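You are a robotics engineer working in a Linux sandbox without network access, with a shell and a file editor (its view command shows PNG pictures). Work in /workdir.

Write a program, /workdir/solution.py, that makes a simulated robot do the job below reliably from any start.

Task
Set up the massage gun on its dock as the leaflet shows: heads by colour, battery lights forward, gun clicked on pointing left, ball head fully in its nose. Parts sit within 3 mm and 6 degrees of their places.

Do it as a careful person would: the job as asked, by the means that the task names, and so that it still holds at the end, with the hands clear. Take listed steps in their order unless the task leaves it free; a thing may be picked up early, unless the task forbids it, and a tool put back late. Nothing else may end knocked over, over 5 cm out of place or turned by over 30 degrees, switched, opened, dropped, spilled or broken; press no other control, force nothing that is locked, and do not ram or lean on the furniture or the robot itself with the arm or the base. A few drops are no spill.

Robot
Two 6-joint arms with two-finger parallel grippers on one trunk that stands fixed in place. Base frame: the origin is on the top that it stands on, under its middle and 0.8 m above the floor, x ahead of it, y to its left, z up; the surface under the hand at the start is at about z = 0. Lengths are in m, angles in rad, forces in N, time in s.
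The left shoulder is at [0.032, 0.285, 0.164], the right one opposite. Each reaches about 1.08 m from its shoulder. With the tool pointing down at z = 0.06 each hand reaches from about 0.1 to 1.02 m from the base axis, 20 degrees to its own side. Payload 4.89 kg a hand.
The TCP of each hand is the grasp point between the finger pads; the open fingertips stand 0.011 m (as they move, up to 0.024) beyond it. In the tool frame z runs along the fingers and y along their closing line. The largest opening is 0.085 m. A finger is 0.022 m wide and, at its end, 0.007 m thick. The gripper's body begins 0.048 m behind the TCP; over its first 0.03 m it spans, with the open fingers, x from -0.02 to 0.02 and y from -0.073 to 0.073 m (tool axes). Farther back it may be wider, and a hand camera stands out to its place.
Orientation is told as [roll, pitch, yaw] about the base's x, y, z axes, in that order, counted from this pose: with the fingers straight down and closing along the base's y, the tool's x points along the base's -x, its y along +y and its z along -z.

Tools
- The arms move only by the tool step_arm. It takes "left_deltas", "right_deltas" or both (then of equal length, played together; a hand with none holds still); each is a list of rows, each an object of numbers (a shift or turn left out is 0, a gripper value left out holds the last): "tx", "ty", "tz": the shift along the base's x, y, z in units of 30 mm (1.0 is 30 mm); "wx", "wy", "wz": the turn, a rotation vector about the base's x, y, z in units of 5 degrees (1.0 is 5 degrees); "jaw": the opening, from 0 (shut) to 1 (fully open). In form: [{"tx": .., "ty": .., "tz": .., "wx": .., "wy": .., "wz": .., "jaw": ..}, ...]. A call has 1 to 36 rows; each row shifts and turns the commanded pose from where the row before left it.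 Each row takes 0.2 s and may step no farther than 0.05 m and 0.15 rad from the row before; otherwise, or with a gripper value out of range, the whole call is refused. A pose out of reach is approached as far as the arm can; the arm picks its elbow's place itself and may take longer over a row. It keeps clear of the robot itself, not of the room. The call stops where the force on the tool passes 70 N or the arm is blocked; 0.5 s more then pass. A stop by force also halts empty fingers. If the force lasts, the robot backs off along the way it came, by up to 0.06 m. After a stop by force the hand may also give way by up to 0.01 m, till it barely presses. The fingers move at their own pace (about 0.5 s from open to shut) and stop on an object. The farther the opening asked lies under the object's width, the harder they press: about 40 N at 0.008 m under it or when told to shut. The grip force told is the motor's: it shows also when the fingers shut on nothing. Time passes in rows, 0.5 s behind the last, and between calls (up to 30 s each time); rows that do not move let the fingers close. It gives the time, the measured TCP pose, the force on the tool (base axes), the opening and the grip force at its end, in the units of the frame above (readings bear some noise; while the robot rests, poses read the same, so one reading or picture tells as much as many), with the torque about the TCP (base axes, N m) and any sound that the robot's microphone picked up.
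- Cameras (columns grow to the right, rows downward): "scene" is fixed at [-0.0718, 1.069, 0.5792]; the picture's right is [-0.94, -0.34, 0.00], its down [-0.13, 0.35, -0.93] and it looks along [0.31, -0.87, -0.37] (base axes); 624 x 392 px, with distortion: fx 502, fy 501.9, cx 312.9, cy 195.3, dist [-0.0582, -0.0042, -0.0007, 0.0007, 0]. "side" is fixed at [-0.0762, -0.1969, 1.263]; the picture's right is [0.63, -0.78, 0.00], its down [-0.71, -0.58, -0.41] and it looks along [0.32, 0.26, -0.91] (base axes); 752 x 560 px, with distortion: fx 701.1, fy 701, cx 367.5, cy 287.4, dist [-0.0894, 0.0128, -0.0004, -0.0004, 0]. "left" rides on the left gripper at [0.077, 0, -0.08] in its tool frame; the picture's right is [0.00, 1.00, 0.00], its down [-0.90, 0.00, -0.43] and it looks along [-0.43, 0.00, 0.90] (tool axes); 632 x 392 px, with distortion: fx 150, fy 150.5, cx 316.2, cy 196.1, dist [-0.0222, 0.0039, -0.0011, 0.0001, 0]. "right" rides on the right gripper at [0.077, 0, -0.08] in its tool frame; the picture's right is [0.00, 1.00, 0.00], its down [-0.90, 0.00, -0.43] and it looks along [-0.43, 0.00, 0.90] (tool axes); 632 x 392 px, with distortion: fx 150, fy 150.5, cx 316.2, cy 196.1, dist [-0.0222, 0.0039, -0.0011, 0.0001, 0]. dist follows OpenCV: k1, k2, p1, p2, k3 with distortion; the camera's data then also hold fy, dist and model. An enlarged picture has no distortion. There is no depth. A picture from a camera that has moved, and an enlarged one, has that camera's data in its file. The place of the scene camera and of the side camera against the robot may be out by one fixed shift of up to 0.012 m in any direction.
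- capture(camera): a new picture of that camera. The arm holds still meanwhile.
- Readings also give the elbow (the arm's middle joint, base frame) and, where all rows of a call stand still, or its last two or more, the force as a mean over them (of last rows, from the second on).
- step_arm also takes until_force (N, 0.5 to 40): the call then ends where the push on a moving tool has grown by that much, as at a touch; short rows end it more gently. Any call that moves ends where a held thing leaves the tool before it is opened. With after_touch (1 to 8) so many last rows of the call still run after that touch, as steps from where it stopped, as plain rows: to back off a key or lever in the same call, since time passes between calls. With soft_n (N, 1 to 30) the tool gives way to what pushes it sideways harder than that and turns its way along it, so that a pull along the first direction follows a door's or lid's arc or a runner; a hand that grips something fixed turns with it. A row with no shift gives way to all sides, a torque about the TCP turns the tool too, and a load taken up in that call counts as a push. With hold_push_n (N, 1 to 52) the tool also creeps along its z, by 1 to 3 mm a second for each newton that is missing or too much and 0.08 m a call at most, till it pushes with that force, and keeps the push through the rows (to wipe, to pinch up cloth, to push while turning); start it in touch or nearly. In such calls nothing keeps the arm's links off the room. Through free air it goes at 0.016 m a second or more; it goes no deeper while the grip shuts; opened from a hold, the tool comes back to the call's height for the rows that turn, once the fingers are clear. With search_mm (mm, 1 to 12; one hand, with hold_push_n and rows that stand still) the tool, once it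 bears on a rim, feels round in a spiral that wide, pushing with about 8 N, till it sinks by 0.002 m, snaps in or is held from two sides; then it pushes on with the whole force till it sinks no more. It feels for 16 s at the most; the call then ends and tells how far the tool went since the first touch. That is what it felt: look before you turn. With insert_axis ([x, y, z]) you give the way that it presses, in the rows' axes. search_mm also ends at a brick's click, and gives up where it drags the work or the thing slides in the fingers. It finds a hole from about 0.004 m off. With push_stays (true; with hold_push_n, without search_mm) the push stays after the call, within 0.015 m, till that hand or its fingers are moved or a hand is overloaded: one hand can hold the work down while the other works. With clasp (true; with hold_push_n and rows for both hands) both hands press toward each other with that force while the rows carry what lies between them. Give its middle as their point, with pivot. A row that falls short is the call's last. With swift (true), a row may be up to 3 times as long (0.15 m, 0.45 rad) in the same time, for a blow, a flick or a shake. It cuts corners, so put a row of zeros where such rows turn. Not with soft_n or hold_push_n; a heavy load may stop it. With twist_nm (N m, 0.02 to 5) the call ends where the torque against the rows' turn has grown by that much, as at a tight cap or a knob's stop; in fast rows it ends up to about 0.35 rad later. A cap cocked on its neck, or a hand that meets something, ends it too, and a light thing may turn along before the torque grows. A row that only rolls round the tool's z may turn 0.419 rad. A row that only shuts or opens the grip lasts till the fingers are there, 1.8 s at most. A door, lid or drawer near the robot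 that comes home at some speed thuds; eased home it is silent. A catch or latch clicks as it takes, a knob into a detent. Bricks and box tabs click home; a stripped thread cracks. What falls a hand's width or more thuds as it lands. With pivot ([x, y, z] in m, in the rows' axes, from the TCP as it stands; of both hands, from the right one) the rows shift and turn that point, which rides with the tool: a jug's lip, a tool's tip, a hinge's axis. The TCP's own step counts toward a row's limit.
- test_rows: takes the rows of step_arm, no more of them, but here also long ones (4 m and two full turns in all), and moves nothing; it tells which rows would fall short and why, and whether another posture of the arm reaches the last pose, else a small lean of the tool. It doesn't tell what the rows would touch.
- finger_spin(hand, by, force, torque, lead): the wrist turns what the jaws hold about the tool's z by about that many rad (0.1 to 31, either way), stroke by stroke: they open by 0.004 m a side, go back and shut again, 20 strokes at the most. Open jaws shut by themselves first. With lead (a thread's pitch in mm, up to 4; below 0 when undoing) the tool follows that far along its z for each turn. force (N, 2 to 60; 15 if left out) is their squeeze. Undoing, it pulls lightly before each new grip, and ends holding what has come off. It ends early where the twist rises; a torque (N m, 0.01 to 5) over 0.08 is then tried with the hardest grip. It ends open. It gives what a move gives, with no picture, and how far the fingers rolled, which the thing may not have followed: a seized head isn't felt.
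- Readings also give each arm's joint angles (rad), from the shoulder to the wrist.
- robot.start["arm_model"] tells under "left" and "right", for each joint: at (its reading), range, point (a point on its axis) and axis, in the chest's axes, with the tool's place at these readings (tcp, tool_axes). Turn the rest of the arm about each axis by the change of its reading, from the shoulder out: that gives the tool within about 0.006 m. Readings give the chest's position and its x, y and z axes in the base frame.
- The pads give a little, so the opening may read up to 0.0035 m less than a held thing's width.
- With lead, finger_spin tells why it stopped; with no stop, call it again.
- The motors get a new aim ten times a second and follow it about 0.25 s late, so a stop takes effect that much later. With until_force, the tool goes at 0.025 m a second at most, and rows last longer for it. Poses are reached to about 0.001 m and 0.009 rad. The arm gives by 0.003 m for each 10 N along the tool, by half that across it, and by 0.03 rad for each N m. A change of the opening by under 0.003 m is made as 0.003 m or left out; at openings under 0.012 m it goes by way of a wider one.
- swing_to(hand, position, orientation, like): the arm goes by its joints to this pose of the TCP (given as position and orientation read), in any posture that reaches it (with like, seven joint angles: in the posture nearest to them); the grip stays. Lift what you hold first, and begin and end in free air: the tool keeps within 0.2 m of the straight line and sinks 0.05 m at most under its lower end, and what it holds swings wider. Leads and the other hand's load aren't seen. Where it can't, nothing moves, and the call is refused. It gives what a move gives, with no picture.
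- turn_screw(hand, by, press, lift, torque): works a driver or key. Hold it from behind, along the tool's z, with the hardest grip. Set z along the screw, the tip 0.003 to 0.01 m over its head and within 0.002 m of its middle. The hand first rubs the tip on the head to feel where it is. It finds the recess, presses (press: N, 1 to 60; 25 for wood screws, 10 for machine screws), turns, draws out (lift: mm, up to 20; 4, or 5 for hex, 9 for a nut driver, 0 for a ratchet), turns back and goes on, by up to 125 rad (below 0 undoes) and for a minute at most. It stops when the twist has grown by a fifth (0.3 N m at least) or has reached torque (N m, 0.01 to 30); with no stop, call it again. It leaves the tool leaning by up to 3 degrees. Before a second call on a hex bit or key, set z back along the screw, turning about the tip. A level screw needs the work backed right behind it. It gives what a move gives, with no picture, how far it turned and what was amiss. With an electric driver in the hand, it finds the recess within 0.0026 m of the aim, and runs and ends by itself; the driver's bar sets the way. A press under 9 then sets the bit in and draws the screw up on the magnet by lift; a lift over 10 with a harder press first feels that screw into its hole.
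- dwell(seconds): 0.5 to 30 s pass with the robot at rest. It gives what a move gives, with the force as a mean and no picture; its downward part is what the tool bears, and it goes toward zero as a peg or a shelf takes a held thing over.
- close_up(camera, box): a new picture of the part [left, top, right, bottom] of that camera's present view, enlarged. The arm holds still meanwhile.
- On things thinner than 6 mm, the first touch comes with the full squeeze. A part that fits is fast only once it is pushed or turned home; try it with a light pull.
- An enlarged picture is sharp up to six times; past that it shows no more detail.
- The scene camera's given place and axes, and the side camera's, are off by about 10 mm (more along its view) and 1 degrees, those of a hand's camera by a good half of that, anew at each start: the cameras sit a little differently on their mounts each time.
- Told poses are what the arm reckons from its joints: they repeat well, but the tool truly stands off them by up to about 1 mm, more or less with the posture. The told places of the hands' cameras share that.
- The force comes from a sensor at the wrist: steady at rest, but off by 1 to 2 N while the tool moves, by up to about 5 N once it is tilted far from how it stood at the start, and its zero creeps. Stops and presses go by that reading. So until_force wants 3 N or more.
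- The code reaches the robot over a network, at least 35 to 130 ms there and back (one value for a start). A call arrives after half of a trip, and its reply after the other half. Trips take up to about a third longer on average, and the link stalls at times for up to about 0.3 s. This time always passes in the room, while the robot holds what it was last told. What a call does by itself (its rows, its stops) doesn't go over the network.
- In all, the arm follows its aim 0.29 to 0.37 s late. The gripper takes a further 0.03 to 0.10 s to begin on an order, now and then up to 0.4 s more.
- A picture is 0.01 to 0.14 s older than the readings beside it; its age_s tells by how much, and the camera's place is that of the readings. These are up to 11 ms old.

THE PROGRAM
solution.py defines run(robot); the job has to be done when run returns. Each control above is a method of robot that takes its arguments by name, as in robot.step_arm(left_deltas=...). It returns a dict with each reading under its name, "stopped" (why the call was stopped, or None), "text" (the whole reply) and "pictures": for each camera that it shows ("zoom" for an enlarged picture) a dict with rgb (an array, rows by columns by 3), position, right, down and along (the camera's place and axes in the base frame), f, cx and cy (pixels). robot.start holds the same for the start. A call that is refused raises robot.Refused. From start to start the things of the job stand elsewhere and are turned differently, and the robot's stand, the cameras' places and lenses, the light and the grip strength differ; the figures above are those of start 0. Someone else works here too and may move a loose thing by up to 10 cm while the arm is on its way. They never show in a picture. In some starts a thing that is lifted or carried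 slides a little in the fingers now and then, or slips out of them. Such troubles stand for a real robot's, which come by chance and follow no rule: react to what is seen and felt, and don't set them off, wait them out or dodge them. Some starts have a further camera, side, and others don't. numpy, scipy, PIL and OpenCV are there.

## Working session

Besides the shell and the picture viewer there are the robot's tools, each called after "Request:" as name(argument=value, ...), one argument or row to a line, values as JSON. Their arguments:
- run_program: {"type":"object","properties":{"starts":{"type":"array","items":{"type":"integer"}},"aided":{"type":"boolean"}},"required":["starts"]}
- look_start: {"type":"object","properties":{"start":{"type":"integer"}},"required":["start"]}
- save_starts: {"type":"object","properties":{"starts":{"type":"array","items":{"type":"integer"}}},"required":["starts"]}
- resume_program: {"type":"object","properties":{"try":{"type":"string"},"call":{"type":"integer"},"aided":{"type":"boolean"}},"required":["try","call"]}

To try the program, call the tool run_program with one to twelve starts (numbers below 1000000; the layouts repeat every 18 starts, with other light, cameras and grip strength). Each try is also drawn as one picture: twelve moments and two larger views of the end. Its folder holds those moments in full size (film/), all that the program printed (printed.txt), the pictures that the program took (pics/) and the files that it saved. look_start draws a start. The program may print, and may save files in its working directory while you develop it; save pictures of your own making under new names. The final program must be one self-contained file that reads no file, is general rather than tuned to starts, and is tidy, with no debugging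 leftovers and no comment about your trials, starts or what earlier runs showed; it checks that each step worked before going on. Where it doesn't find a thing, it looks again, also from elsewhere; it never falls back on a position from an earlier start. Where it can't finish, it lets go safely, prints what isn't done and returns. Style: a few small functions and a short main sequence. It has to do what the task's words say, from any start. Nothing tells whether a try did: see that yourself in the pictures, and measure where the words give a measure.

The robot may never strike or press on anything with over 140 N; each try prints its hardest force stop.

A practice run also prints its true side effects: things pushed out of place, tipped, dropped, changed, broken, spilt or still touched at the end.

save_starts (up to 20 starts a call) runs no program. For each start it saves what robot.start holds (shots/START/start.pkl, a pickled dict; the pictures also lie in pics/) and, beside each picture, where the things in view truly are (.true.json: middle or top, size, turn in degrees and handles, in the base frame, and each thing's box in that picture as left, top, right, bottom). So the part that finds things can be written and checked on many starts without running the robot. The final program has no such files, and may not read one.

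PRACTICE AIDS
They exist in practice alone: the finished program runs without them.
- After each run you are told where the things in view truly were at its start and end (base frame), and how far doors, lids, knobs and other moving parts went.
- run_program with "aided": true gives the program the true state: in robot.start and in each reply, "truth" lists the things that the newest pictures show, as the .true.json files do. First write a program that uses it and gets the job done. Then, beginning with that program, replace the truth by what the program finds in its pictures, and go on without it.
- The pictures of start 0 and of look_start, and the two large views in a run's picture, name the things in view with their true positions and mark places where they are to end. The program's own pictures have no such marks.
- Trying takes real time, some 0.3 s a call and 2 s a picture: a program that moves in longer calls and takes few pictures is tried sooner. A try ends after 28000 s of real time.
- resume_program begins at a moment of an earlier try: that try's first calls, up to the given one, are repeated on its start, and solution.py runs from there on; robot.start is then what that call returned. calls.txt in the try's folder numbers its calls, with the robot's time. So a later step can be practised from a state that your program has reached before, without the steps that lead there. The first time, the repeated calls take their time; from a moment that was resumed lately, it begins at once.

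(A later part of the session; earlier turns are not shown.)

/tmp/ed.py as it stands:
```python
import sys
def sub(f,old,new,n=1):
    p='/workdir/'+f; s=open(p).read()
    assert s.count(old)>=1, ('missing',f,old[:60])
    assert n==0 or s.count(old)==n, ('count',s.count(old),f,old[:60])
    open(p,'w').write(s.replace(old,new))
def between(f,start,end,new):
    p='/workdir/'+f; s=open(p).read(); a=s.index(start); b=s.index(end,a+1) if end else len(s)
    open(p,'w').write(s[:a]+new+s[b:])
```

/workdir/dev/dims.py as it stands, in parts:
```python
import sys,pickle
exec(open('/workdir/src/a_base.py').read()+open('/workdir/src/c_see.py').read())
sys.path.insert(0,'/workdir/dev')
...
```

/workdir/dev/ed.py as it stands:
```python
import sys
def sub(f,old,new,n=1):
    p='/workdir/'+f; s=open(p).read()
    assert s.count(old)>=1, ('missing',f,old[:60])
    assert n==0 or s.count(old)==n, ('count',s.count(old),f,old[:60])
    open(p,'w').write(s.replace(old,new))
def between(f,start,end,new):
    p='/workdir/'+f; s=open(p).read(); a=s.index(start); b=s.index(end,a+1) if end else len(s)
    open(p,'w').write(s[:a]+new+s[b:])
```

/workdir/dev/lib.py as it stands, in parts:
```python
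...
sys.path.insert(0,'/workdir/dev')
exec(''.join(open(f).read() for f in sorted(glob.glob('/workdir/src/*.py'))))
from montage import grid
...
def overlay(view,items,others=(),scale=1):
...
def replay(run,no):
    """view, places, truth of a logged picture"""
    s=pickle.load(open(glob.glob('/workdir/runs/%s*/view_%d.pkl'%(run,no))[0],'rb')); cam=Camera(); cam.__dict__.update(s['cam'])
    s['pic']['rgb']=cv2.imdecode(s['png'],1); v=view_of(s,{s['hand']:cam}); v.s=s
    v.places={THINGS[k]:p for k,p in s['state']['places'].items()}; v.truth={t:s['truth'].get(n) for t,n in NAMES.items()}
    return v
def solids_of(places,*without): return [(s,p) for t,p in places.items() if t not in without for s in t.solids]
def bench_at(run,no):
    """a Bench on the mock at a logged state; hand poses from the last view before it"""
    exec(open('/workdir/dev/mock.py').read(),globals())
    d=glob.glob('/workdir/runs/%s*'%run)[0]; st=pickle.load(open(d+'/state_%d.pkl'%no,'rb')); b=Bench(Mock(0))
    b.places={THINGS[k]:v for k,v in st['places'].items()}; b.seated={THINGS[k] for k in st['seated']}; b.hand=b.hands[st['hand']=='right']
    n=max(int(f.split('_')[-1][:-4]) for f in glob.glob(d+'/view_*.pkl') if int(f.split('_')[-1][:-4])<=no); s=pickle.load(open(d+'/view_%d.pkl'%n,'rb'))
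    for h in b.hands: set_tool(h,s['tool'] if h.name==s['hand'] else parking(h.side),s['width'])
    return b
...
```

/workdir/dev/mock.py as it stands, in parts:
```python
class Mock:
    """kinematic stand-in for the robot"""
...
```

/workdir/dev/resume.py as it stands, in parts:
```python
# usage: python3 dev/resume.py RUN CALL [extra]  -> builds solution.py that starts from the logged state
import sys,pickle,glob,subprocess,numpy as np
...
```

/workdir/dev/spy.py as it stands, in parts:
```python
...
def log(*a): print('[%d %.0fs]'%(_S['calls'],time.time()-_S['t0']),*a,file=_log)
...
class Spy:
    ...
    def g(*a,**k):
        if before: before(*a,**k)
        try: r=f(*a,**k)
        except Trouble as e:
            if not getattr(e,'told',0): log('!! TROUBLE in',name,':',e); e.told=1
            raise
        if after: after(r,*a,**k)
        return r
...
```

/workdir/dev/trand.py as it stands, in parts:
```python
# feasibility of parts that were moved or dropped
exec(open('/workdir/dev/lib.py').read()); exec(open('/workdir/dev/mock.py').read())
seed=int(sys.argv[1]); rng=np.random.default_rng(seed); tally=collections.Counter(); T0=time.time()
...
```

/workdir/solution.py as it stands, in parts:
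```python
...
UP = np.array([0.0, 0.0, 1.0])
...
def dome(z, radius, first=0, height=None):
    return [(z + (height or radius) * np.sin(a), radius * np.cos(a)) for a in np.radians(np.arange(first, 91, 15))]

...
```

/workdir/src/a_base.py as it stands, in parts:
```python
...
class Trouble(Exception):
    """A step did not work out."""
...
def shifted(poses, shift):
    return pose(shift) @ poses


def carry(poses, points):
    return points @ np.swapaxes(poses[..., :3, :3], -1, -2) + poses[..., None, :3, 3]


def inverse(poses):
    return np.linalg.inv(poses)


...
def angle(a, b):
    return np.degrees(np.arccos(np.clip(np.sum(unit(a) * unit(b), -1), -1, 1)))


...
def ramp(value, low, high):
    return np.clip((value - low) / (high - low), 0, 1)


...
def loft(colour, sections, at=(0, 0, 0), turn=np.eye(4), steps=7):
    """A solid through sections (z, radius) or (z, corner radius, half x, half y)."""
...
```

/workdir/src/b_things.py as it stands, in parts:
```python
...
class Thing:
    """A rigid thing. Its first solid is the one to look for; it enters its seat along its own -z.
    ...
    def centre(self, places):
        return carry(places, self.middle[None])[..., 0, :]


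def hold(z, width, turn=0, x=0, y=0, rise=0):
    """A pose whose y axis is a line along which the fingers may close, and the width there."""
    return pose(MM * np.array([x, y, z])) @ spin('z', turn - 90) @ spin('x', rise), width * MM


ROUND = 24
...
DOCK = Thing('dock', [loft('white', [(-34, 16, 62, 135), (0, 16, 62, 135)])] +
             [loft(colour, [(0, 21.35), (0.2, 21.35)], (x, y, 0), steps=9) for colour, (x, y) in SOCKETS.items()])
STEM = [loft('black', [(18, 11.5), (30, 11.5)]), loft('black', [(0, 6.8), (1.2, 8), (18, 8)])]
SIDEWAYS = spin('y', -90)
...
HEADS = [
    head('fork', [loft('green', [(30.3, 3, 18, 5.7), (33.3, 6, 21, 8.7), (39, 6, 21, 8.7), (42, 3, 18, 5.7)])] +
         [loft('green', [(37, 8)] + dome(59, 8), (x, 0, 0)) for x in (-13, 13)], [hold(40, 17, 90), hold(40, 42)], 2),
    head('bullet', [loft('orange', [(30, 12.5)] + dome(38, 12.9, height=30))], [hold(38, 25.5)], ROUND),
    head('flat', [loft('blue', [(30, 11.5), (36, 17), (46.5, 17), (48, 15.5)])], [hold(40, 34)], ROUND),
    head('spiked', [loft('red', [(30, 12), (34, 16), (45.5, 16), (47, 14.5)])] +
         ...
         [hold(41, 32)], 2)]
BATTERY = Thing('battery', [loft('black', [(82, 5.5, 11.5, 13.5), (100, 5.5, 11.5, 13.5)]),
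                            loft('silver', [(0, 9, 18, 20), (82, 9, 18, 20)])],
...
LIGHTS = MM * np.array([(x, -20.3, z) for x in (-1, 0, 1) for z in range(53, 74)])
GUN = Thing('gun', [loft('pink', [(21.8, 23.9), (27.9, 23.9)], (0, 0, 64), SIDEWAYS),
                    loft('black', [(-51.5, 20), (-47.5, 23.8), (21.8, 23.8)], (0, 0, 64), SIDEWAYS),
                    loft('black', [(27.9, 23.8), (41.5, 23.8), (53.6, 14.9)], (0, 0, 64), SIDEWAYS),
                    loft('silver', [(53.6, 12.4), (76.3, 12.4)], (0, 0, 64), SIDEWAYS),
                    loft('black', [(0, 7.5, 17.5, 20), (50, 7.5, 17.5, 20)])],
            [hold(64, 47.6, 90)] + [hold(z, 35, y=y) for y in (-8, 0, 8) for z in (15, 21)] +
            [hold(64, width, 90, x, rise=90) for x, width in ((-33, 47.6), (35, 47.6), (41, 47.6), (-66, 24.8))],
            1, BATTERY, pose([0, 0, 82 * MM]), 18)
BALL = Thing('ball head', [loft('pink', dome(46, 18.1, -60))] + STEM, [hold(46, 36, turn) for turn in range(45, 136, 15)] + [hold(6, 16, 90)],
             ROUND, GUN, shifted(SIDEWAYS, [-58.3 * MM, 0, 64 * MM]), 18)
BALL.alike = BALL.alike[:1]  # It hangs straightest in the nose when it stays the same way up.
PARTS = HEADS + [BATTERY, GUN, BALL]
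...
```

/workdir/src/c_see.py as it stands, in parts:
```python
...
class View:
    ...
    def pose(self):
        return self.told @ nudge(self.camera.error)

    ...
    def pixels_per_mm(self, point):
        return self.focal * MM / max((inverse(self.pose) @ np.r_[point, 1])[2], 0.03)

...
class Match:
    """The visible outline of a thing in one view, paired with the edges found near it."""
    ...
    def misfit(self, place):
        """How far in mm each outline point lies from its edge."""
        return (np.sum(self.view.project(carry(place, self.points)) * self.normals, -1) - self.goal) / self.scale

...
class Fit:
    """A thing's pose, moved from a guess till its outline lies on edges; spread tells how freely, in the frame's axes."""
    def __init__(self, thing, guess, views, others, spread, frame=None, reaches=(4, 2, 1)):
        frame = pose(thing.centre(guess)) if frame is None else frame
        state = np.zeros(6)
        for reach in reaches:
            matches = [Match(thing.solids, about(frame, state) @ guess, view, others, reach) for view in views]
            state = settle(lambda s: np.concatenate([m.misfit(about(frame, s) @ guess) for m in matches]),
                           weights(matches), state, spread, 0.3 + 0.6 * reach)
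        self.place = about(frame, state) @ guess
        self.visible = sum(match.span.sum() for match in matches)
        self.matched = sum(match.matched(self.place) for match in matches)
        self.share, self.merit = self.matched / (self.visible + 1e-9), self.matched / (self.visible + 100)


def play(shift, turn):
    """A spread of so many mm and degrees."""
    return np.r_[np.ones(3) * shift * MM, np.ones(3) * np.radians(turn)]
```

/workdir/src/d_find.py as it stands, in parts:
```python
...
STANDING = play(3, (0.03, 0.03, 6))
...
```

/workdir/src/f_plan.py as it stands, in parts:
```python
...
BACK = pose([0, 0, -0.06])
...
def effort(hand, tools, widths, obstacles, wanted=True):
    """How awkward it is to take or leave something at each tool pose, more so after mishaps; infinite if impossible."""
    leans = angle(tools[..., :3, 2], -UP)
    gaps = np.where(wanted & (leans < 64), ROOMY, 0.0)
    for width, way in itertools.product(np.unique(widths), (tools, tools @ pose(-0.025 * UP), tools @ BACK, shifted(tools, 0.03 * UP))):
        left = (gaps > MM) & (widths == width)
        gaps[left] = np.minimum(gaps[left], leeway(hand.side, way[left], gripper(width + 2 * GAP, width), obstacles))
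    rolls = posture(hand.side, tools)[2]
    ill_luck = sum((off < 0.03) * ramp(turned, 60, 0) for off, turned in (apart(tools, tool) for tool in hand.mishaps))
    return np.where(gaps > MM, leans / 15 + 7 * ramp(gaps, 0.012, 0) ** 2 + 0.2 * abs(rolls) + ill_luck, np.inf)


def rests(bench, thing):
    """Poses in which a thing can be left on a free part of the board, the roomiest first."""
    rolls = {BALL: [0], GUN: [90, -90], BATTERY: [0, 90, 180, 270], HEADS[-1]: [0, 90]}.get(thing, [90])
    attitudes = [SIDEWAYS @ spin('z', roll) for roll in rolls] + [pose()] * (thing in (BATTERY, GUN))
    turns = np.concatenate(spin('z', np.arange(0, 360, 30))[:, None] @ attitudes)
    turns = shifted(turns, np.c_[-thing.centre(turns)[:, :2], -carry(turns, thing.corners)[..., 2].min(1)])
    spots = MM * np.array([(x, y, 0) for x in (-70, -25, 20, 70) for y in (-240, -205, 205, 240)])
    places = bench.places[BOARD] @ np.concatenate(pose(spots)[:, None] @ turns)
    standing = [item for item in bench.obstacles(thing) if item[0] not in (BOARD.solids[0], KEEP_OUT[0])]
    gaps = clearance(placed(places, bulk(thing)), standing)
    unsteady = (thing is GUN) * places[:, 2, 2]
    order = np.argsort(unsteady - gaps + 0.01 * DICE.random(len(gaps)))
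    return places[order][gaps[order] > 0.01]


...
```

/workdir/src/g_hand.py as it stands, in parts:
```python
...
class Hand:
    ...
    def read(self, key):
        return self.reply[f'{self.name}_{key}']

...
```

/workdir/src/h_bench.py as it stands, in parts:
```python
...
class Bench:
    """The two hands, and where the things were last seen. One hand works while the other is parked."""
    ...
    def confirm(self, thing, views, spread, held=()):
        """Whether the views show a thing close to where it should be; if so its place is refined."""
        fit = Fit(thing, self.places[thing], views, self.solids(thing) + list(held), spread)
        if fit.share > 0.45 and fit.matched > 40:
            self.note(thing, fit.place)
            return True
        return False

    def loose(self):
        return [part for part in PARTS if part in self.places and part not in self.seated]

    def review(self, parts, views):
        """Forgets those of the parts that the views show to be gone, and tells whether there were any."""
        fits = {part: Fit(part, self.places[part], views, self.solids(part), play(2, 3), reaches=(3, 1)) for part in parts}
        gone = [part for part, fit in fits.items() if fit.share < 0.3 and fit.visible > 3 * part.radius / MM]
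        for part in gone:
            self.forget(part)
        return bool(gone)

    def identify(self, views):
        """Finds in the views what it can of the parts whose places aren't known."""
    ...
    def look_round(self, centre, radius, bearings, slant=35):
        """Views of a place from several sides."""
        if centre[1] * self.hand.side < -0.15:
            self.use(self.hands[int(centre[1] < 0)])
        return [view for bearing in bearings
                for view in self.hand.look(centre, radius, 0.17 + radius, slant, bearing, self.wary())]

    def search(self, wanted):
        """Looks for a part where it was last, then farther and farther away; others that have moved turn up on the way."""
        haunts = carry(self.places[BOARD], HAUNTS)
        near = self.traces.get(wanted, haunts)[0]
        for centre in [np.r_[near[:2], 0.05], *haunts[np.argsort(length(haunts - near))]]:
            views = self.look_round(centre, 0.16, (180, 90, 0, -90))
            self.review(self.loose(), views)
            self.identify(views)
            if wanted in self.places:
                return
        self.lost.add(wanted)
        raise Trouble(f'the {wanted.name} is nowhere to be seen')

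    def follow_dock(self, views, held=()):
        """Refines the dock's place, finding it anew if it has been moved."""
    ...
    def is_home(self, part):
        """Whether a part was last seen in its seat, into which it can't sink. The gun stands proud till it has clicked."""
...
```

View /workdir/view/a.png

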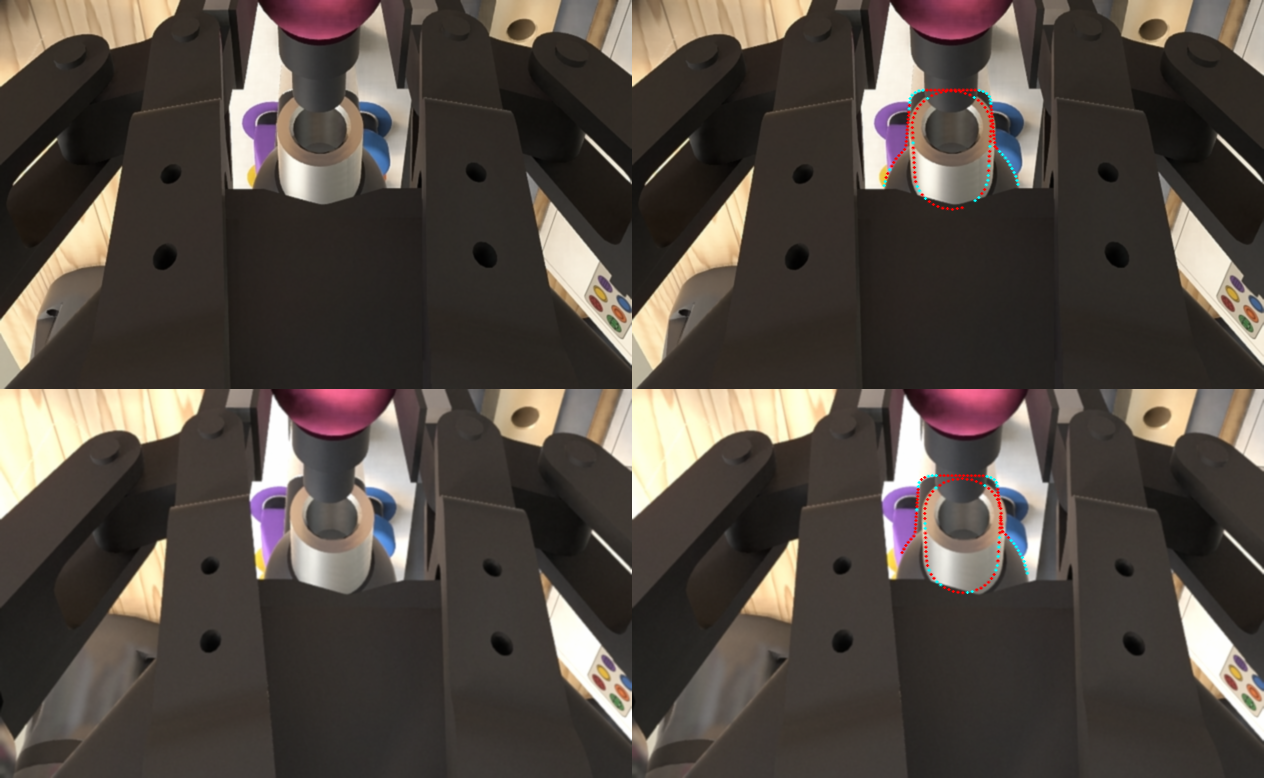

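```bash
cd /workdir && cat > /tmp/v1.py <<'EOF'
exec(open('/workdir/dev/lib.py').read())
ims=[]
for run,no in (('022_start239',311),('022_start246',261)):
    v=replay(run,no); 
    tool=v.s['tool']
    f=Fit(GUN,v.places[GUN],[v],solids_of(v.places,GUN),play(1,(0.1,0.1,0.7)))
    print(f.share,(f.place[:3,3]-v.places[GUN][:3,3])*1000, v.pixels_per_mm(f.place[:3,3]), v.pixels_per_mm(carry(f.place,np.array([[-0.07,0,0.064]]))[0]))
    for s in GUN.solids:
        m=Match([s],f.place,v,solids_of(v.places,GUN)+[(o,f.place) for o in GUN.solids if o is not s],1)
        if len(m.points): print(s.colour,len(m.points),np.round(m.misfit(f.place),1)[::2],np.round(m.strength,1)[::2])
    ims.append(overlay(v,[(GUN.solids,f.place)],solids_of(v.places,GUN),4)[250:900,950:1650])
cv2.imwrite('/workdir/view/a.png',np.hstack(ims))
EOF
python3 /tmp/v1.py
```

```text
0.2636375286130985 [-0.0098  0.2134 -0.9132] 1.9770395988645642 3.116401733186015
black 26 [ 0.7  1.   1.4 -0.3  1.7  1.   1.2  1.5  1.2  1.2  1.1  1.1  1.1] [0.6 0.6 0.3 0.2 0.2 0.2 0.  0.  0.5 0.6 0.7 0.9 1. ]
silver 66 [ 0.9  1.6 -0.9 -0.6  1.8 -0.5 -1.   0.2 -1.3  0.1  0.3  0.8  0.9 -0.3  2.   0.4  1.6  1.5  1.1 -0.6 -1.6  1.  -1.5 -0.8 -0.3 -0.6  0.4  0.5  1.1  1.2  0.1 -0.3 -1.5] [0.  0.  0.9 0.4 0.5 0.7 0.2 0.  1.  1.  1.  1.  1.  1.  0.  0.9 0.9 0.9 0.8 1.  0.9 0.  1.  1.  1.  0.2 0.1 0.  0.  0.  1.  1.  0.9]
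black 49 [ 1.6  1.6  2.   1.8  1.5  1.1  0.6  1.3  1.5  2.   2.   1.  -1.1  1.6  1.4  1.4  1.1  0.9  0.1  0.   1.9  1.5  1.7  1.8  2. ] [0.  0.  0.  0.  0.  0.2 0.9 1.  1.  0.  0.  0.  0.  0.  0.  0.  1.  1.  1.  0.1 0.  0.  0.  0.  0. ]
0.3723927947210033 [ 0.0092 -0.1091  0.2782] 1.940973523891557 3.0361148257486286
black 23 [ 1.6  1.5  1.  -1.1 -0.7  1.7 -0.2  0.1 -0.   0.  -0.3 -0.1] [0.2 0.2 0.2 0.2 0.  0.  0.3 0.3 0.5 0.6 0.8 1. ]
silver 66 [-0.3  1.2  1.3  0.7  0.6 -0.3 -1.1  1.3  2.1 -1.8  1.1 -0.5 -1.5  1.4 -0.9 -0.7 -0.7 -0.8 -0.4 -0.4 -0.3 -0.  -0.  -0.1 -0.2  1.2  1.3 -1.  -0.5  1.   1.1 -0.   1.1] [0.  0.1 0.4 0.6 0.5 0.5 0.3 0.1 0.  1.  1.  0.  0.  1.  1.  1.  1.  1.  1.  1.  1.  1.  1.  1.  1.  0.  0.  0.  0.  0.  0.9 0.  0. ]
black 50 [ 0.5  1.1  1.1  1.1  1.5  1.2  1.1  0.8  0.6  0.3  2.1  1.6  1.8 -1.7  1.5  1.5  0.2  0.6  0.3  0.1  2.1  0.2  0.5  0.6  1.4] [0.2 0.8 0.2 0.2 0.  0.8 0.7 0.6 0.9 1.  0.  0.  0.  0.  0.  0.  1.  1.  1.  0.  0.  0.  0.  0.  0. ]
```

View /workdir/view/a.png

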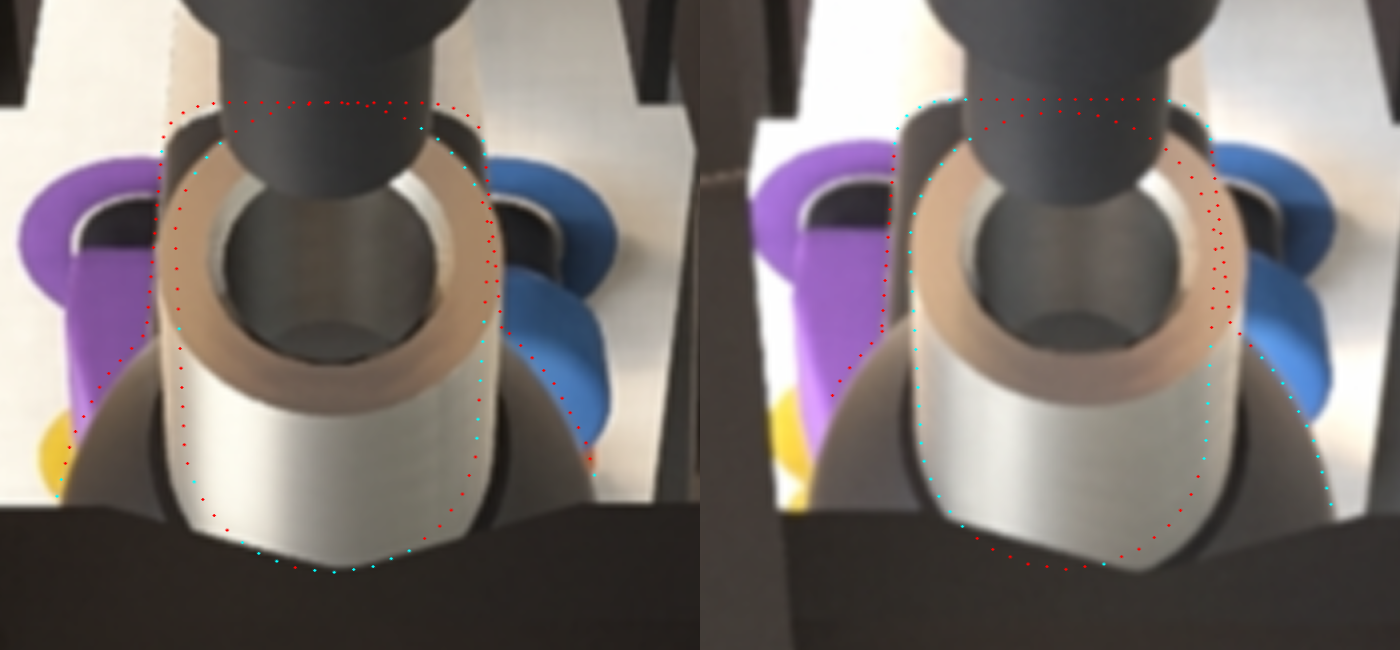

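```bash
cd /workdir && cat > /tmp/gfit.py <<'EOF'
exec(open('/workdir/dev/lib.py').read())
import re
P0=dict(r=23.8,rp=23.9,p0=21.8,p1=27.9,back=-51.5,rb=20,cb=4,c0=41.5,c1=53.6,rc=14.9,rn=13.9,n1=76.3,hx=17.5,hy=20,hc=7.5,az=64)
def mk(p):
    a=(0,0,p['az'])
    return [loft('pink', [(p['p0'], p['rp']), (p['p1'], p['rp'])], a, SIDEWAYS),
      loft('black', [(p['back'], p['rb']), (p['back']+p['cb'], p['r']), (p['p0'], p['r'])], a, SIDEWAYS),
      loft('black', [(p['p1'], p['r']), (p['c0'], p['r']), (p['c1'], p['rc'])], a, SIDEWAYS),
      loft('silver', [(p['c1'], p['rn']), (p['n1'], p['rn'])], a, SIDEWAYS),
      loft('black', [(0, p['hc'], p['hx'], p['hy']), (50, p['hc'], p['hx'], p['hy'])])]
groups=[]
for f in sorted(glob.glob('/workdir/runs/02[12]_*/log.txt')):
    run=f.split('/')[3]
    for l in open(f):
        m=re.search(r'confirm gun \w+ (\[[\d, ]+\]) share ([\d.]+)',l)
        if m and float(m.group(2))>0.2:
            vs=[replay(run,n) for n in eval(m.group(1))]
            if GUN in vs[-1].places and BALL not in [p for p in vs[-1].places if vs[-1].places[p][2,3]>0.1]:
                held=[]
                if BALL not in vs[-1].places: continue
                groups.append((run,vs,vs[-1].places[GUN],solids_of(vs[-1].places,GUN)))
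print(len(groups))
def score(p,places):
    S=mk(p); tot=0; per=np.zeros((5,2))
    for (run,vs,_,others),pl in zip(groups,places):
        for v in vs:
            m=Match(S,pl,v,others,1.5); e=m.misfit(pl)
            tot+=np.sum(m.span*ramp(m.strength,0.1,0.4)*np.exp(-e**2/(2*0.45**2)))
    return tot
def refit(p,places):
    T=Thing('g',mk(p)); return [Fit(T,pl,vs,others,play(3,2),reaches=(2,1)).place for (run,vs,_,others),pl in zip(groups,places)]
groups=groups[::2]
p=dict(P0); places=[g[2] for g in groups]
for it in range(2):
    places=refit(p,places); best=score(p,places); print('score',best,flush=True)
    for k in p:
        if k=='az': continue
        d=0.5 if k not in('c0','c1','cb','hc','rb','rc') else 1.2
        s=[score({**p,k:p[k]+x},places) for x in(-d,d)]
        den=2*best-s[0]-s[1]
        step=np.clip(0.5*(s[1]-s[0])/den,-2,2)*d if den>0 else np.sign(s[1]-s[0])*2*d
        q={**p,k:round(p[k]+step,2)}; sq=score(q,places)
        if sq>best: p,best=q,sq
        print(k,p[k],round(best),end=' | ',flush=True)
    print()
print(p)
EOF
timeout 570 python3 /tmp/gfit.py
```

```text
43
score 13031.367139418744
r 23.73 13140 | rp 24.9 13216 | p0 21.98 13295 | p1 27.9 13295 | back -51.22 13368 | rb 20 13368 | cb 4 13368 | c0 41.58 13372 | c1 53.72 13525 | rc 14.94 13536 | rn 13.24 13758 | n1 76.3 13758 | hx 17.41 13765 | hy 19.82 13843 | hc 7.73 13849 | 
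score 14485.179787471083
r 23.71 14486 | rp 24.71 14617 | p0 21.93 14641 | p1 27.95 14652 | back -51.18 14660 | rb 20 14660 | cb 4 14660 | c0 41.58 14660 | c1 53.72 14660 | rc 15.02 14679 | rn 13.48 15121 | n1 76.2 15208 | hx 17.45 15220 | hy 19.76 15224 | hc 7.92 15235 | 
{'r': np.float64(23.71), 'rp': np.float64(24.71), 'p0': np.float64(21.93), 'p1': np.float64(27.95), 'back': np.float64(-51.18), 'rb': 20, 'cb': 4, 'c0': np.float64(41.58), 'c1': np.float64(53.72), 'rc': np.float64(15.02), 'rn': np.float64(13.48), 'n1': np.float64(76.2), 'hx': np.float64(17.45), 'hy': np.float64(19.76), 'hc': np.float64(7.92), 'az': 64}
```

```bash
cd /workdir && python3 - <<'EOF'
exec(open('dev/ed.py').read())
sub('src/b_things.py',"[(21.8, 23.9), (27.9, 23.9)]","[(22, 24.7), (28, 24.7)]")
sub('src/b_things.py',"[(-51.5, 20), (-47.5, 23.8), (21.8, 23.8)]","[(-51.2, 20), (-47.2, 23.8), (22, 23.8)]")
sub('src/b_things.py',"[(27.9, 23.8), (41.5, 23.8), (53.6, 14.9)]","[(28, 23.8), (41.5, 23.8), (53.7, 15)]")
sub('src/b_things.py',"[(53.6, 12.4), (76.3, 12.4)]","[(53.7, 13.6), (76.3, 13.6)]")
sub('src/b_things.py',"[(0, 7.5, 17.5, 20), (50, 7.5, 17.5, 20)]","[(0, 8, 17.5, 19.8), (50, 8, 17.5, 19.8)]")
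sub('src/b_things.py',"(-66, 24.8)","(-66, 27)")
EOF
cat > /tmp/v2.py <<'EOF'
exec(open('/workdir/dev/lib.py').read())
import re
ims=[]
for f in sorted(glob.glob('/workdir/runs/02[012]_*/log.txt')):
    run=f.split('/')[3]; L=open(f).read().split('\n')
    for i,l in enumerate(L):
        m=re.search(r'confirm gun \w+ \[(\d+)\] share ([\d.]+) vis (\d+)',l)
        if m and 'confirm dock' in L[i-1] and 'gauge' in L[i-2]:
            v=replay(run,int(m.group(1)))
            # held ball: approx from the tool
            G=v.places[GUN]; tool=v.s['tool']
            seat=v.places[DOCK]@BALL.seat; ball=shifted(seat,seat[:3,2]*0.03)
            others=solids_of(v.places,GUN)+[(s,ball) for s in BALL.solids]
            fit=Fit(GUN,G,[v],others,play(1,(0.1,0.1,0.7)))
            nose=lambda P:(P@inverse(GUN.seat)@BALL.seat)[:3,3]
            print(run,m.group(1),'old',m.group(2),'new %.2f vis %d'%(fit.share,fit.visible),'moved',((nose(fit.place)-nose(G))*1000).round(1),'vs seat',((nose(fit.place)-seat[:3,3])*1000).round(1))
            if run in('022_start239','022_start246'): ims.append(overlay(v,[(GUN.solids,fit.place)],others,3)[150:750,650:1250])
cv2.imwrite('/workdir/view/a.png',np.vstack([np.hstack(ims[:2]),np.hstack(ims[2:4])]))
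EOF
python3 /tmp/v2.py
```

```text
020_start200 259 old 0.55 new 0.83 vis 257 moved [0.4 0.1 0.7] vs seat [0.2 0.8 0.8]
020_start203 350 old 0.61 new 0.79 vis 303 moved [-0.7 -0.7 -0.6] vs seat [-0.6 -0.   0.3]
020_start206 244 old 0.56 new 0.82 vis 301 moved [-0.3  0.2  0.3] vs seat [-1.   0.2  0.4]
020_start207 320 old 0.60 new 0.76 vis 419 moved [-0.4 -1.1 -0.2] vs seat [-0.7 -0.4 -0. ]
020_start209 247 old 0.59 new 0.84 vis 243 moved [ 0.3 -0.3  0.3] vs seat [-0.2 -0.3  0.3]
020_start210 280 old 0.51 new 0.80 vis 284 moved [-0.5  0.1  0.1] vs seat [-0.4 -0.1  0.3]
020_start214 292 old 0.71 new 0.74 vis 346 moved [-0.9 -0.2  0. ] vs seat [-1.3 -0.4  0.5]
020_start215 283 old 0.57 new 0.75 vis 477 moved [0.3 0.2 0.3] vs seat [-0.3  0.2  0.3]
021_start216 270 old 0.68 new 0.80 vis 356 moved [ 0.3 -0.3  0.9] vs seat [-0.1  0.3  1.1]
021_start217 242 old 0.78 new 0.87 vis 452 moved [-0.2  0.2 -0.4] vs seat [-0.1  0.1 -0.2]
021_start219 241 old 0.58 new 0.77 vis 331 moved [ 0.2 -0.5  0.5] vs seat [ 0.5 -0.2  0.8]
021_start223 265 old 0.56 new 0.82 vis 284 moved [ 0.4 -0.6  1.3] vs seat [-0.4  0.4  0.6]
021_start226 242 old 0.79 new 0.85 vis 463 moved [-0.3 -0.1 -0.3] vs seat [-0.2  0.1  0.5]
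021_start229 243 old 0.75 new 0.84 vis 368 moved [-0.5 -0.  -0.1] vs seat [-0.   0.1  0.1]
021_start230 284 old 0.72 new 0.85 vis 458 moved [-0.4 -0.  -0.1] vs seat [-0.5 -0.2 -0.3]
021_start231 239 old 0.60 new 0.79 vis 325 moved [-0.1  0.1 -0.1] vs seat [-0.1  0.4  0.2]
022_start222 236 old 0.57 new 0.81 vis 253 moved [-0.7 -0.7  0.5] vs seat [-0.9 -0.1  0.5]
022_start239 311 old 0.31 new 0.79 vis 217 moved [0.1 0.  0.5] vs seat [0.2 0.4 0.6]
022_start239 339 old 0.71 new 0.80 vis 459 moved [-0.3  0.2  0.2] vs seat [-0.2  0.5  0.4]
022_start240 237 old 0.55 new 0.81 vis 298 moved [-0.  -0.9  0.3] vs seat [ 0.3 -0.5  0.5]
022_start246 261 old 0.44 new 0.78 vis 229 moved [ 0.3 -0.1  0.5] vs seat [0.7 0.8 0.4]
022_start246 288 old 0.48 new 0.71 vis 451 moved [ 0.3 -1.4  0.3] vs seat [ 0.8 -0.5  0.2]
022_start250 280 old 0.71 new 0.83 vis 463 moved [-0.5 -0.   0.1] vs seat [-0.2  0.1 -0. ]
```

View /workdir/view/a.png

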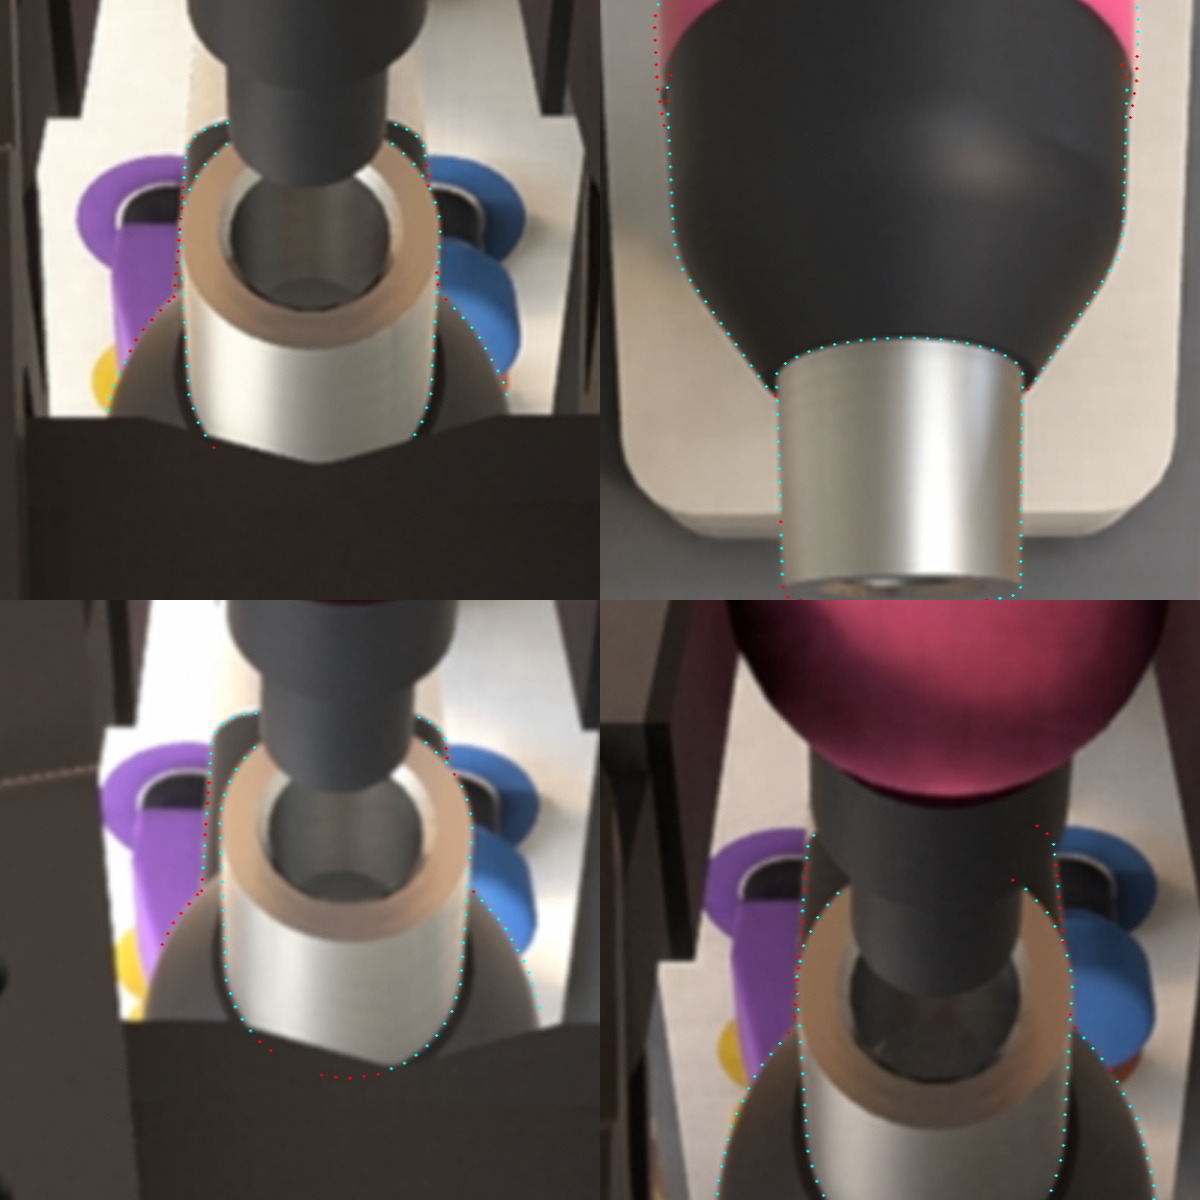

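```bash
cd /workdir && python3 - <<'EOF'
exec(open('dev/ed.py').read())
sub('src/b_things.py',"[(22, 24.7), (28, 24.7)]","[(22, 24.2), (28, 24.2)]")
sub('src/c_see.py',"""        frame = pose(thing.centre(guess)) if frame is None else frame
        state = np.zeros(6)
""","""        if not views:
            raise Trouble(f'no camera could be brought to see the {thing.name}')
        frame = pose(thing.centre(guess)) if frame is None else frame
        state = np.zeros(6)
""")
sub('src/h_bench.py',"""            views = self.look_round(centre, 0.16, (180, 90, 0, -90))
            self.review(self.loose(), views)
            self.identify(views)
""","""            if views := self.look_round(centre, 0.16, (180, 90, 0, -90)):
                self.review(self.loose(), views)
                self.identify(views)
""")
sub('src/b_things.py',"BATTERY = Thing(","WEDGE = HEADS[-1]\nBATTERY = Thing(")
sub('src/f_plan.py',"HEADS[-1]: [0, 90]","WEDGE: [0, 90]")
EOF
cat > /tmp/v3.py <<'EOF'
exec(open('/workdir/dev/lib.py').read()); exec(open('/workdir/dev/mock.py').read())
import re
for f in sorted(glob.glob('/workdir/runs/02[012]_*/log.txt')):
    run=f.split('/')[3]; L=open(f).read().split('\n')
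    for i,l in enumerate(L):
        if 'inspected ball' in l:
            nos=eval(re.search(r'confirm ball head \w+ (\[[\d, ]+\])',L[i-1]).group(1)); vs=[replay(run,n) for n in nos]
            b=Bench(Mock(0)); b.places=dict(vs[-1].places); b.seated={p for p in PARTS if p is not BALL and p in b.places}
            b.follow_dock(vs); b.confirm(GUN,vs,STANDING); b.confirm(BALL,vs,play(3,6))
            t=vs[-1].truth; gap=(t[BALL]['centre'][1]-t[GUN]['centre'][1])*1000
            print(run,'old',l.split('| true')[1].split('[')[-1],'new',((inverse(b.nose())@b.places[BALL])[:3,3]*1000).round(1),b.is_home(BALL),'true gap %.0f'%gap,'tilt',t[BALL]['tilt'],'%.1f'%angle(b.places[BALL][:3,2],b.seat(BALL)[:3,2]),((BALL.centre(b.places[BALL])-BALL.centre(b.seat(BALL)))*1000).round(1),'gun',((GUN.centre(b.places[GUN])-GUN.centre(b.seat(GUN)))*1000).round(1))
EOF
python3 /tmp/v3.py
```

```text
020_start200 old -1.4, 1.0, -0.6] new [0.4 0.2 0.8] True true gap 78 tilt 94 3.7 [-0.2  0.6 -1.5] gun [ 0.3 -0.2  0. ]Traceback (most recent call last):
  File "/tmp/v3.py", line 7, in <module>
    nos=eval(re.search(r'confirm ball head \w+ (\[[\d, ]+\])',L[i-1]).group(1)); vs=[replay(run,n) for n in nos]
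             ^^^^^^^^^^^^^^^^^^^^^^^^^^^^^^^^^^^^^^^^^^^^^^^^^^^^^^^^^^^^^^
AttributeError: 'NoneType' object has no attribute 'group'
```

```bash
cd /workdir && sed -i "s/re.search(r'confirm ball head \\\\w+ (\\\\\[\[\\\\d, \]+\\\\\])',L\[i-1\])/re.search(r'confirm ball head \\\\w+ (\\\\[[\\\\d, ]+\\\\])',[x for x in L[:i] if 'confirm ball' in x][-1])/" /tmp/v3.py && grep -n "nos=" /tmp/v3.py | cut -c1-200 && python3 /tmp/v3.py
```

```text
7:            nos=eval(re.search(r'confirm ball head \w+ (\[[\d, ]+\])',[x for x in L[:i] if 'confirm ball' in x][-1]).group(1)); vs=[replay(run,n) for n in nos]
020_start200 old -1.4, 1.0, -0.6] new [0.4 0.2 0.8] True true gap 78 tilt 94 3.7 [-0.2  0.6 -1.5] gun [ 0.3 -0.2  0. ]
020_start200 old 0.8, 0.4, 0.3] new [0.9 0.4 0.5] True true gap 78 tilt 94 4.2 [ 0.1  0.4 -1.4] gun [ 0.4 -0.1  0. ]
020_start203 old 0.4, -0.5, 0.8] new [ 1.4 -0.6  0.8] True true gap 79 tilt 94 4.6 [ 0.1  1.5 -0.5] gun [-0.3  0.8  0.6]
020_start203 old 0.1, 0.2, 0.1] new [ 0.4 -0.   0.3] True true gap 79 tilt 94 3.5 [ 0.4  0.3 -1.6] gun [-0.1  0.   0. ]
020_start206 old -1.0, 0.3, -0.2] new [ 0.6 -0.7  0.5] True true gap 79 tilt 94 3.1 [ 0.8 -0.5 -1.3] gun [ 0.2 -0.9 -0.4]
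020_start206 old 0.7, 0.7, 0.2] new [0.6 0.1 0.4] True true gap 79 tilt 94 3.5 [ 1.   0.2 -1.7] gun [ 0.2 -0.2 -0.4]
020_start206 old 0.7, 1.2, 2.3] new [0.6 0.7 2.6] False true gap 81 tilt 96 5.5 [-1.2  1.7 -2.4] gun [-0.4 -0.7 -0.2]
020_start207 old -0.8, 0.1, 1.1] new [0.5 0.3 0.7] True true gap 79 tilt 94 3.1 [-0.1  1.1 -1.5] gun [-0.1  0.4 -0.3]
020_start207 old 1.2, 0.4, 0.2] new [1.2 0.3 0.5] True true gap 79 tilt 94 4.0 [ 0.3  1.  -1.1] gun [ 0.4  0.6 -0.2]
020_start209 old -1.1, 0.9, 0.0] new [ 0.7 -0.   0.5] True true gap 79 tilt 94 3.4 [ 0.2  0.1 -1.5] gun [ 0.4 -0.4 -0.3]
020_start209 old 0.7, 0.6, 0.5] new [0.8 0.3 0.7] True true gap 79 tilt 94 3.7 [ 0.5  0.6 -1.3] gun [ 0.6 -0.  -0. ]
020_start210 old -1.7, -0.6, -0.0] new [ 0.6 -0.3  0.5] True true gap 78 tilt 94 3.7 [ 0.2  0.1 -2.2] gun [-0.1 -0.3 -0.8]
020_start210 old 1.4, -0.5, 0.5] new [ 1.5 -0.6  0.6] True true gap 78 tilt 94 5.2 [ 0.7  0.7 -1.2] gun [0.5 0.2 0.2]
020_start214 old -0.3, 0.3, 1.0] new [0.5 0.1 0.5] True true gap 79 tilt 94 3.6 [ 0.3  0.7 -1.1] gun [-0.3  0.3  0.4]
020_start214 old 0.7, 0.6, 0.3] new [0.7 0.3 0.6] True true gap 79 tilt 94 3.7 [ 0.6  0.6 -1.7] gun [ 0.1  0.1 -0.3]
020_start215 old -0.5, 0.1, 1.2] new [ 0.8 -0.2  0.4] True true gap 79 tilt 94 4.2 [ 0.1  0.8 -1.8] gun [ 0.3  0.5 -0.3]
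020_start215 old 0.3, 0.4, 0.5] new [0.4 0.2 0.7] True true gap 79 tilt 94 4.0 [ 0.3  1.4 -2.1] gun [ 0.4  0.7 -0.3]
021_start216 old -1.0, -0.0, -0.6] new [-1.5 -0.9  0.1] True true gap 79 tilt 94 1.2 [-0.1 -0.6 -1.2] gun [ 0.  -0.7  0.8]
021_start217 old 1.3, -0.8, 0.9] new [ 1.  -0.8  0.7] True true gap 79 tilt 94 4.4 [-0.   0.7 -1.5] gun [-0.1  0.1 -0.1]
021_start219 old 0.6, 0.3, 0.5] new [0.9 0.2 0.6] True true gap 79 tilt 94 4.3 [ 0.4  0.7 -0.9] gun [-0.   0.3  0.6]
021_start223 old 0.9, -0.5, 0.4] new [ 0.9 -0.2  0.4] True true gap 79 tilt 94 4.0 [-0.   0.2 -1.4] gun [-0.5 -0.1 -0.1]
021_start226 old -0.1, -1.4, 0.5] new [ 0.1 -0.7  0.6] True true gap 79 tilt 94 3.4 [-0.2  0.5 -1.3] gun [ 0.2 -0.1  0.5]
021_start229 old 0.8, -0.7, 0.7] new [ 1.  -0.6  0.8] True true gap 79 tilt 94 4.3 [ 0.   0.8 -1.5] gun [ 0.3  0.  -0.1]
021_start230 old 0.9, 0.8, 0.6] new [1.1 0.2 0.6] True true gap 79 tilt 94 4.3 [-0.1  0.2 -1.8] gun [-0.3 -0.3 -0.5]
021_start231 old 1.0, 0.7, 0.8] new [1.1 0.2 0.9] True true gap 78 tilt 94 4.5 [ 0.8  0.9 -1.4] gun [ 0.2  0.1 -0.1]
022_start222 old 0.4, 0.6, 0.7] new [0.5 0.6 0.8] True true gap 79 tilt 94 3.8 [ 0.5  0.6 -1.5] gun [-0.3 -0.2  0.1]
022_start239 old 1.7, -1.5, 0.6] new [ 1.6 -1.   0.5] True true gap 79 tilt 94 5.0 [-0.1  0.6 -0.8] gun [0.2 0.2 0.3]
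022_start240 old 0.5, -0.0, 0.8] new [ 0.8 -0.2  0.9] True true gap 79 tilt 94 4.2 [-0.1 -0.  -1.3] gun [ 0.3 -0.9  0.2]
022_start246 old 0.6, -0.2, 0.3] new [0.6 0.  0.4] True true gap 79 tilt 94 3.6 [-0.1  0.9 -1.2] gun [0.2 0.6 0.3]
022_start250 old 0.5, -0.8, 0.6] new [ 0.7 -0.6  0.6] True true gap 79 tilt 94 4.4 [-0.7  0.9 -2. ] gun [ 0.2  0.3 -0.3]
```

```bash
cd /workdir && cat > dev/build.sh <<'EOF'
#!/bin/sh
# usage: dev/build.sh [extra dev files appended]
cd /workdir && python3 - "$@" <<'PY'
import sys,glob,re,ast
s='\n\n\n'.join(open(f).read().strip() for f in sorted(glob.glob('src/*.py'))+sys.argv[1:])+'\n'
s=re.sub(r'\n{4,}','\n\n\n',s); ast.parse(s); open('solution.py','w').write(s)
PY
wc -l solution.py
EOF
dev/build.sh && python3 - <<'EOF'
import ast,re,collections
s=open('/workdir/solution.py').read(); t=ast.parse(s)
names=collections.Counter(re.findall(r'[A-Za-z_]\w*',s))
for n in ast.walk(t):
    if isinstance(n,(ast.FunctionDef,ast.ClassDef)) and names[n.name]<2: print('unused',n.name)
    if isinstance(n,ast.Name) and isinstance(n.ctx,ast.Store) and names[n.id]<2: print('unused var',n.id)
    if isinstance(n,ast.Attribute) and isinstance(n.ctx,ast.Store) and names[n.attr]<2: print('unused attr',n.attr)
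    if isinstance(n,ast.FunctionDef):
        used={x.id for x in ast.walk(n) if isinstance(x,ast.Name) and isinstance(x.ctx,ast.Load)}
        for a in n.args.args:
            if a.arg not in used and a.arg!='self': print('unused arg',n.name,a.arg)
        for x in ast.walk(n):
            if isinstance(x,ast.Name) and isinstance(x.ctx,ast.Store) and x.id not in used and x.id!='_': print('unused local',n.name,x.id)
print(max(map(len,s.split('\n'))), [ (i+1,len(l)) for i,l in enumerate(s.split('\n')) if len(l)>130])
print([l for l in s.split('\n') if '#' in l and not l.startswith('# ---')])
print(re.findall(r'open\(|truth|print\(.*',s))
EOF
python3 --version
```

```text
1292 solution.py
unused run
142 [(209, 142), (712, 136)]
['BALL.alike = BALL.alike[:1]  # It hangs straightest in the nose when it stays the same way up.', "# Round the board the bench is cluttered: the hands keep out of these spaces, given from the board's middle.", 'OUTERMOST = 0.9  # At a greater bearing the low housing of the shoulder swings over the board.']
["print(f'{part.name}: {trouble}')", "print(f'Stopped: {trouble}')", "print('Not done: ' + ', '.join(undone) if undone else 'The massage gun is set up.')"]
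Python 3.13.15
```

```bash
cd /workdir && python3 - <<'EOF'
exec(open('dev/ed.py').read())
sub('src/b_things.py',"""BALL = Thing('ball head', [loft('pink', dome(46, 18.1, -60))] + STEM, [hold(46, 36, turn) for turn in range(45, 136, 15)] + [hold(6, 16, 90)],
             ROUND,""","""BALL = Thing('ball head', [loft('pink', dome(46, 18.1, -60))] + STEM,
             [hold(46, 36, turn) for turn in range(45, 136, 15)] + [hold(6, 16, 90)],
             ROUND,""")
sub('src/f_plan.py',"""    for width, way in itertools.product(np.unique(widths), (tools, tools @ pose(-0.025 * UP), tools @ BACK, shifted(tools, 0.03 * UP))):
""","""    ways = tools, tools @ pose(-0.025 * UP), tools @ BACK, shifted(tools, 0.03 * UP)
    for width, way in itertools.product(np.unique(widths), ways):
""")
EOF
dev/build.sh && cp solution.py dev/final_v1.py
cat > dev/check.py <<'EOF'
# usage: check.py RUN : nothing but the printed lines of the tries
import sys,glob
for f in sorted(glob.glob('/workdir/runs/%s_start*/printed.txt'%sys.argv[1])): print(f.split('/')[3],open(f).read().strip().replace('\n',' | '))
EOF
```

```text
1294 solution.py
```

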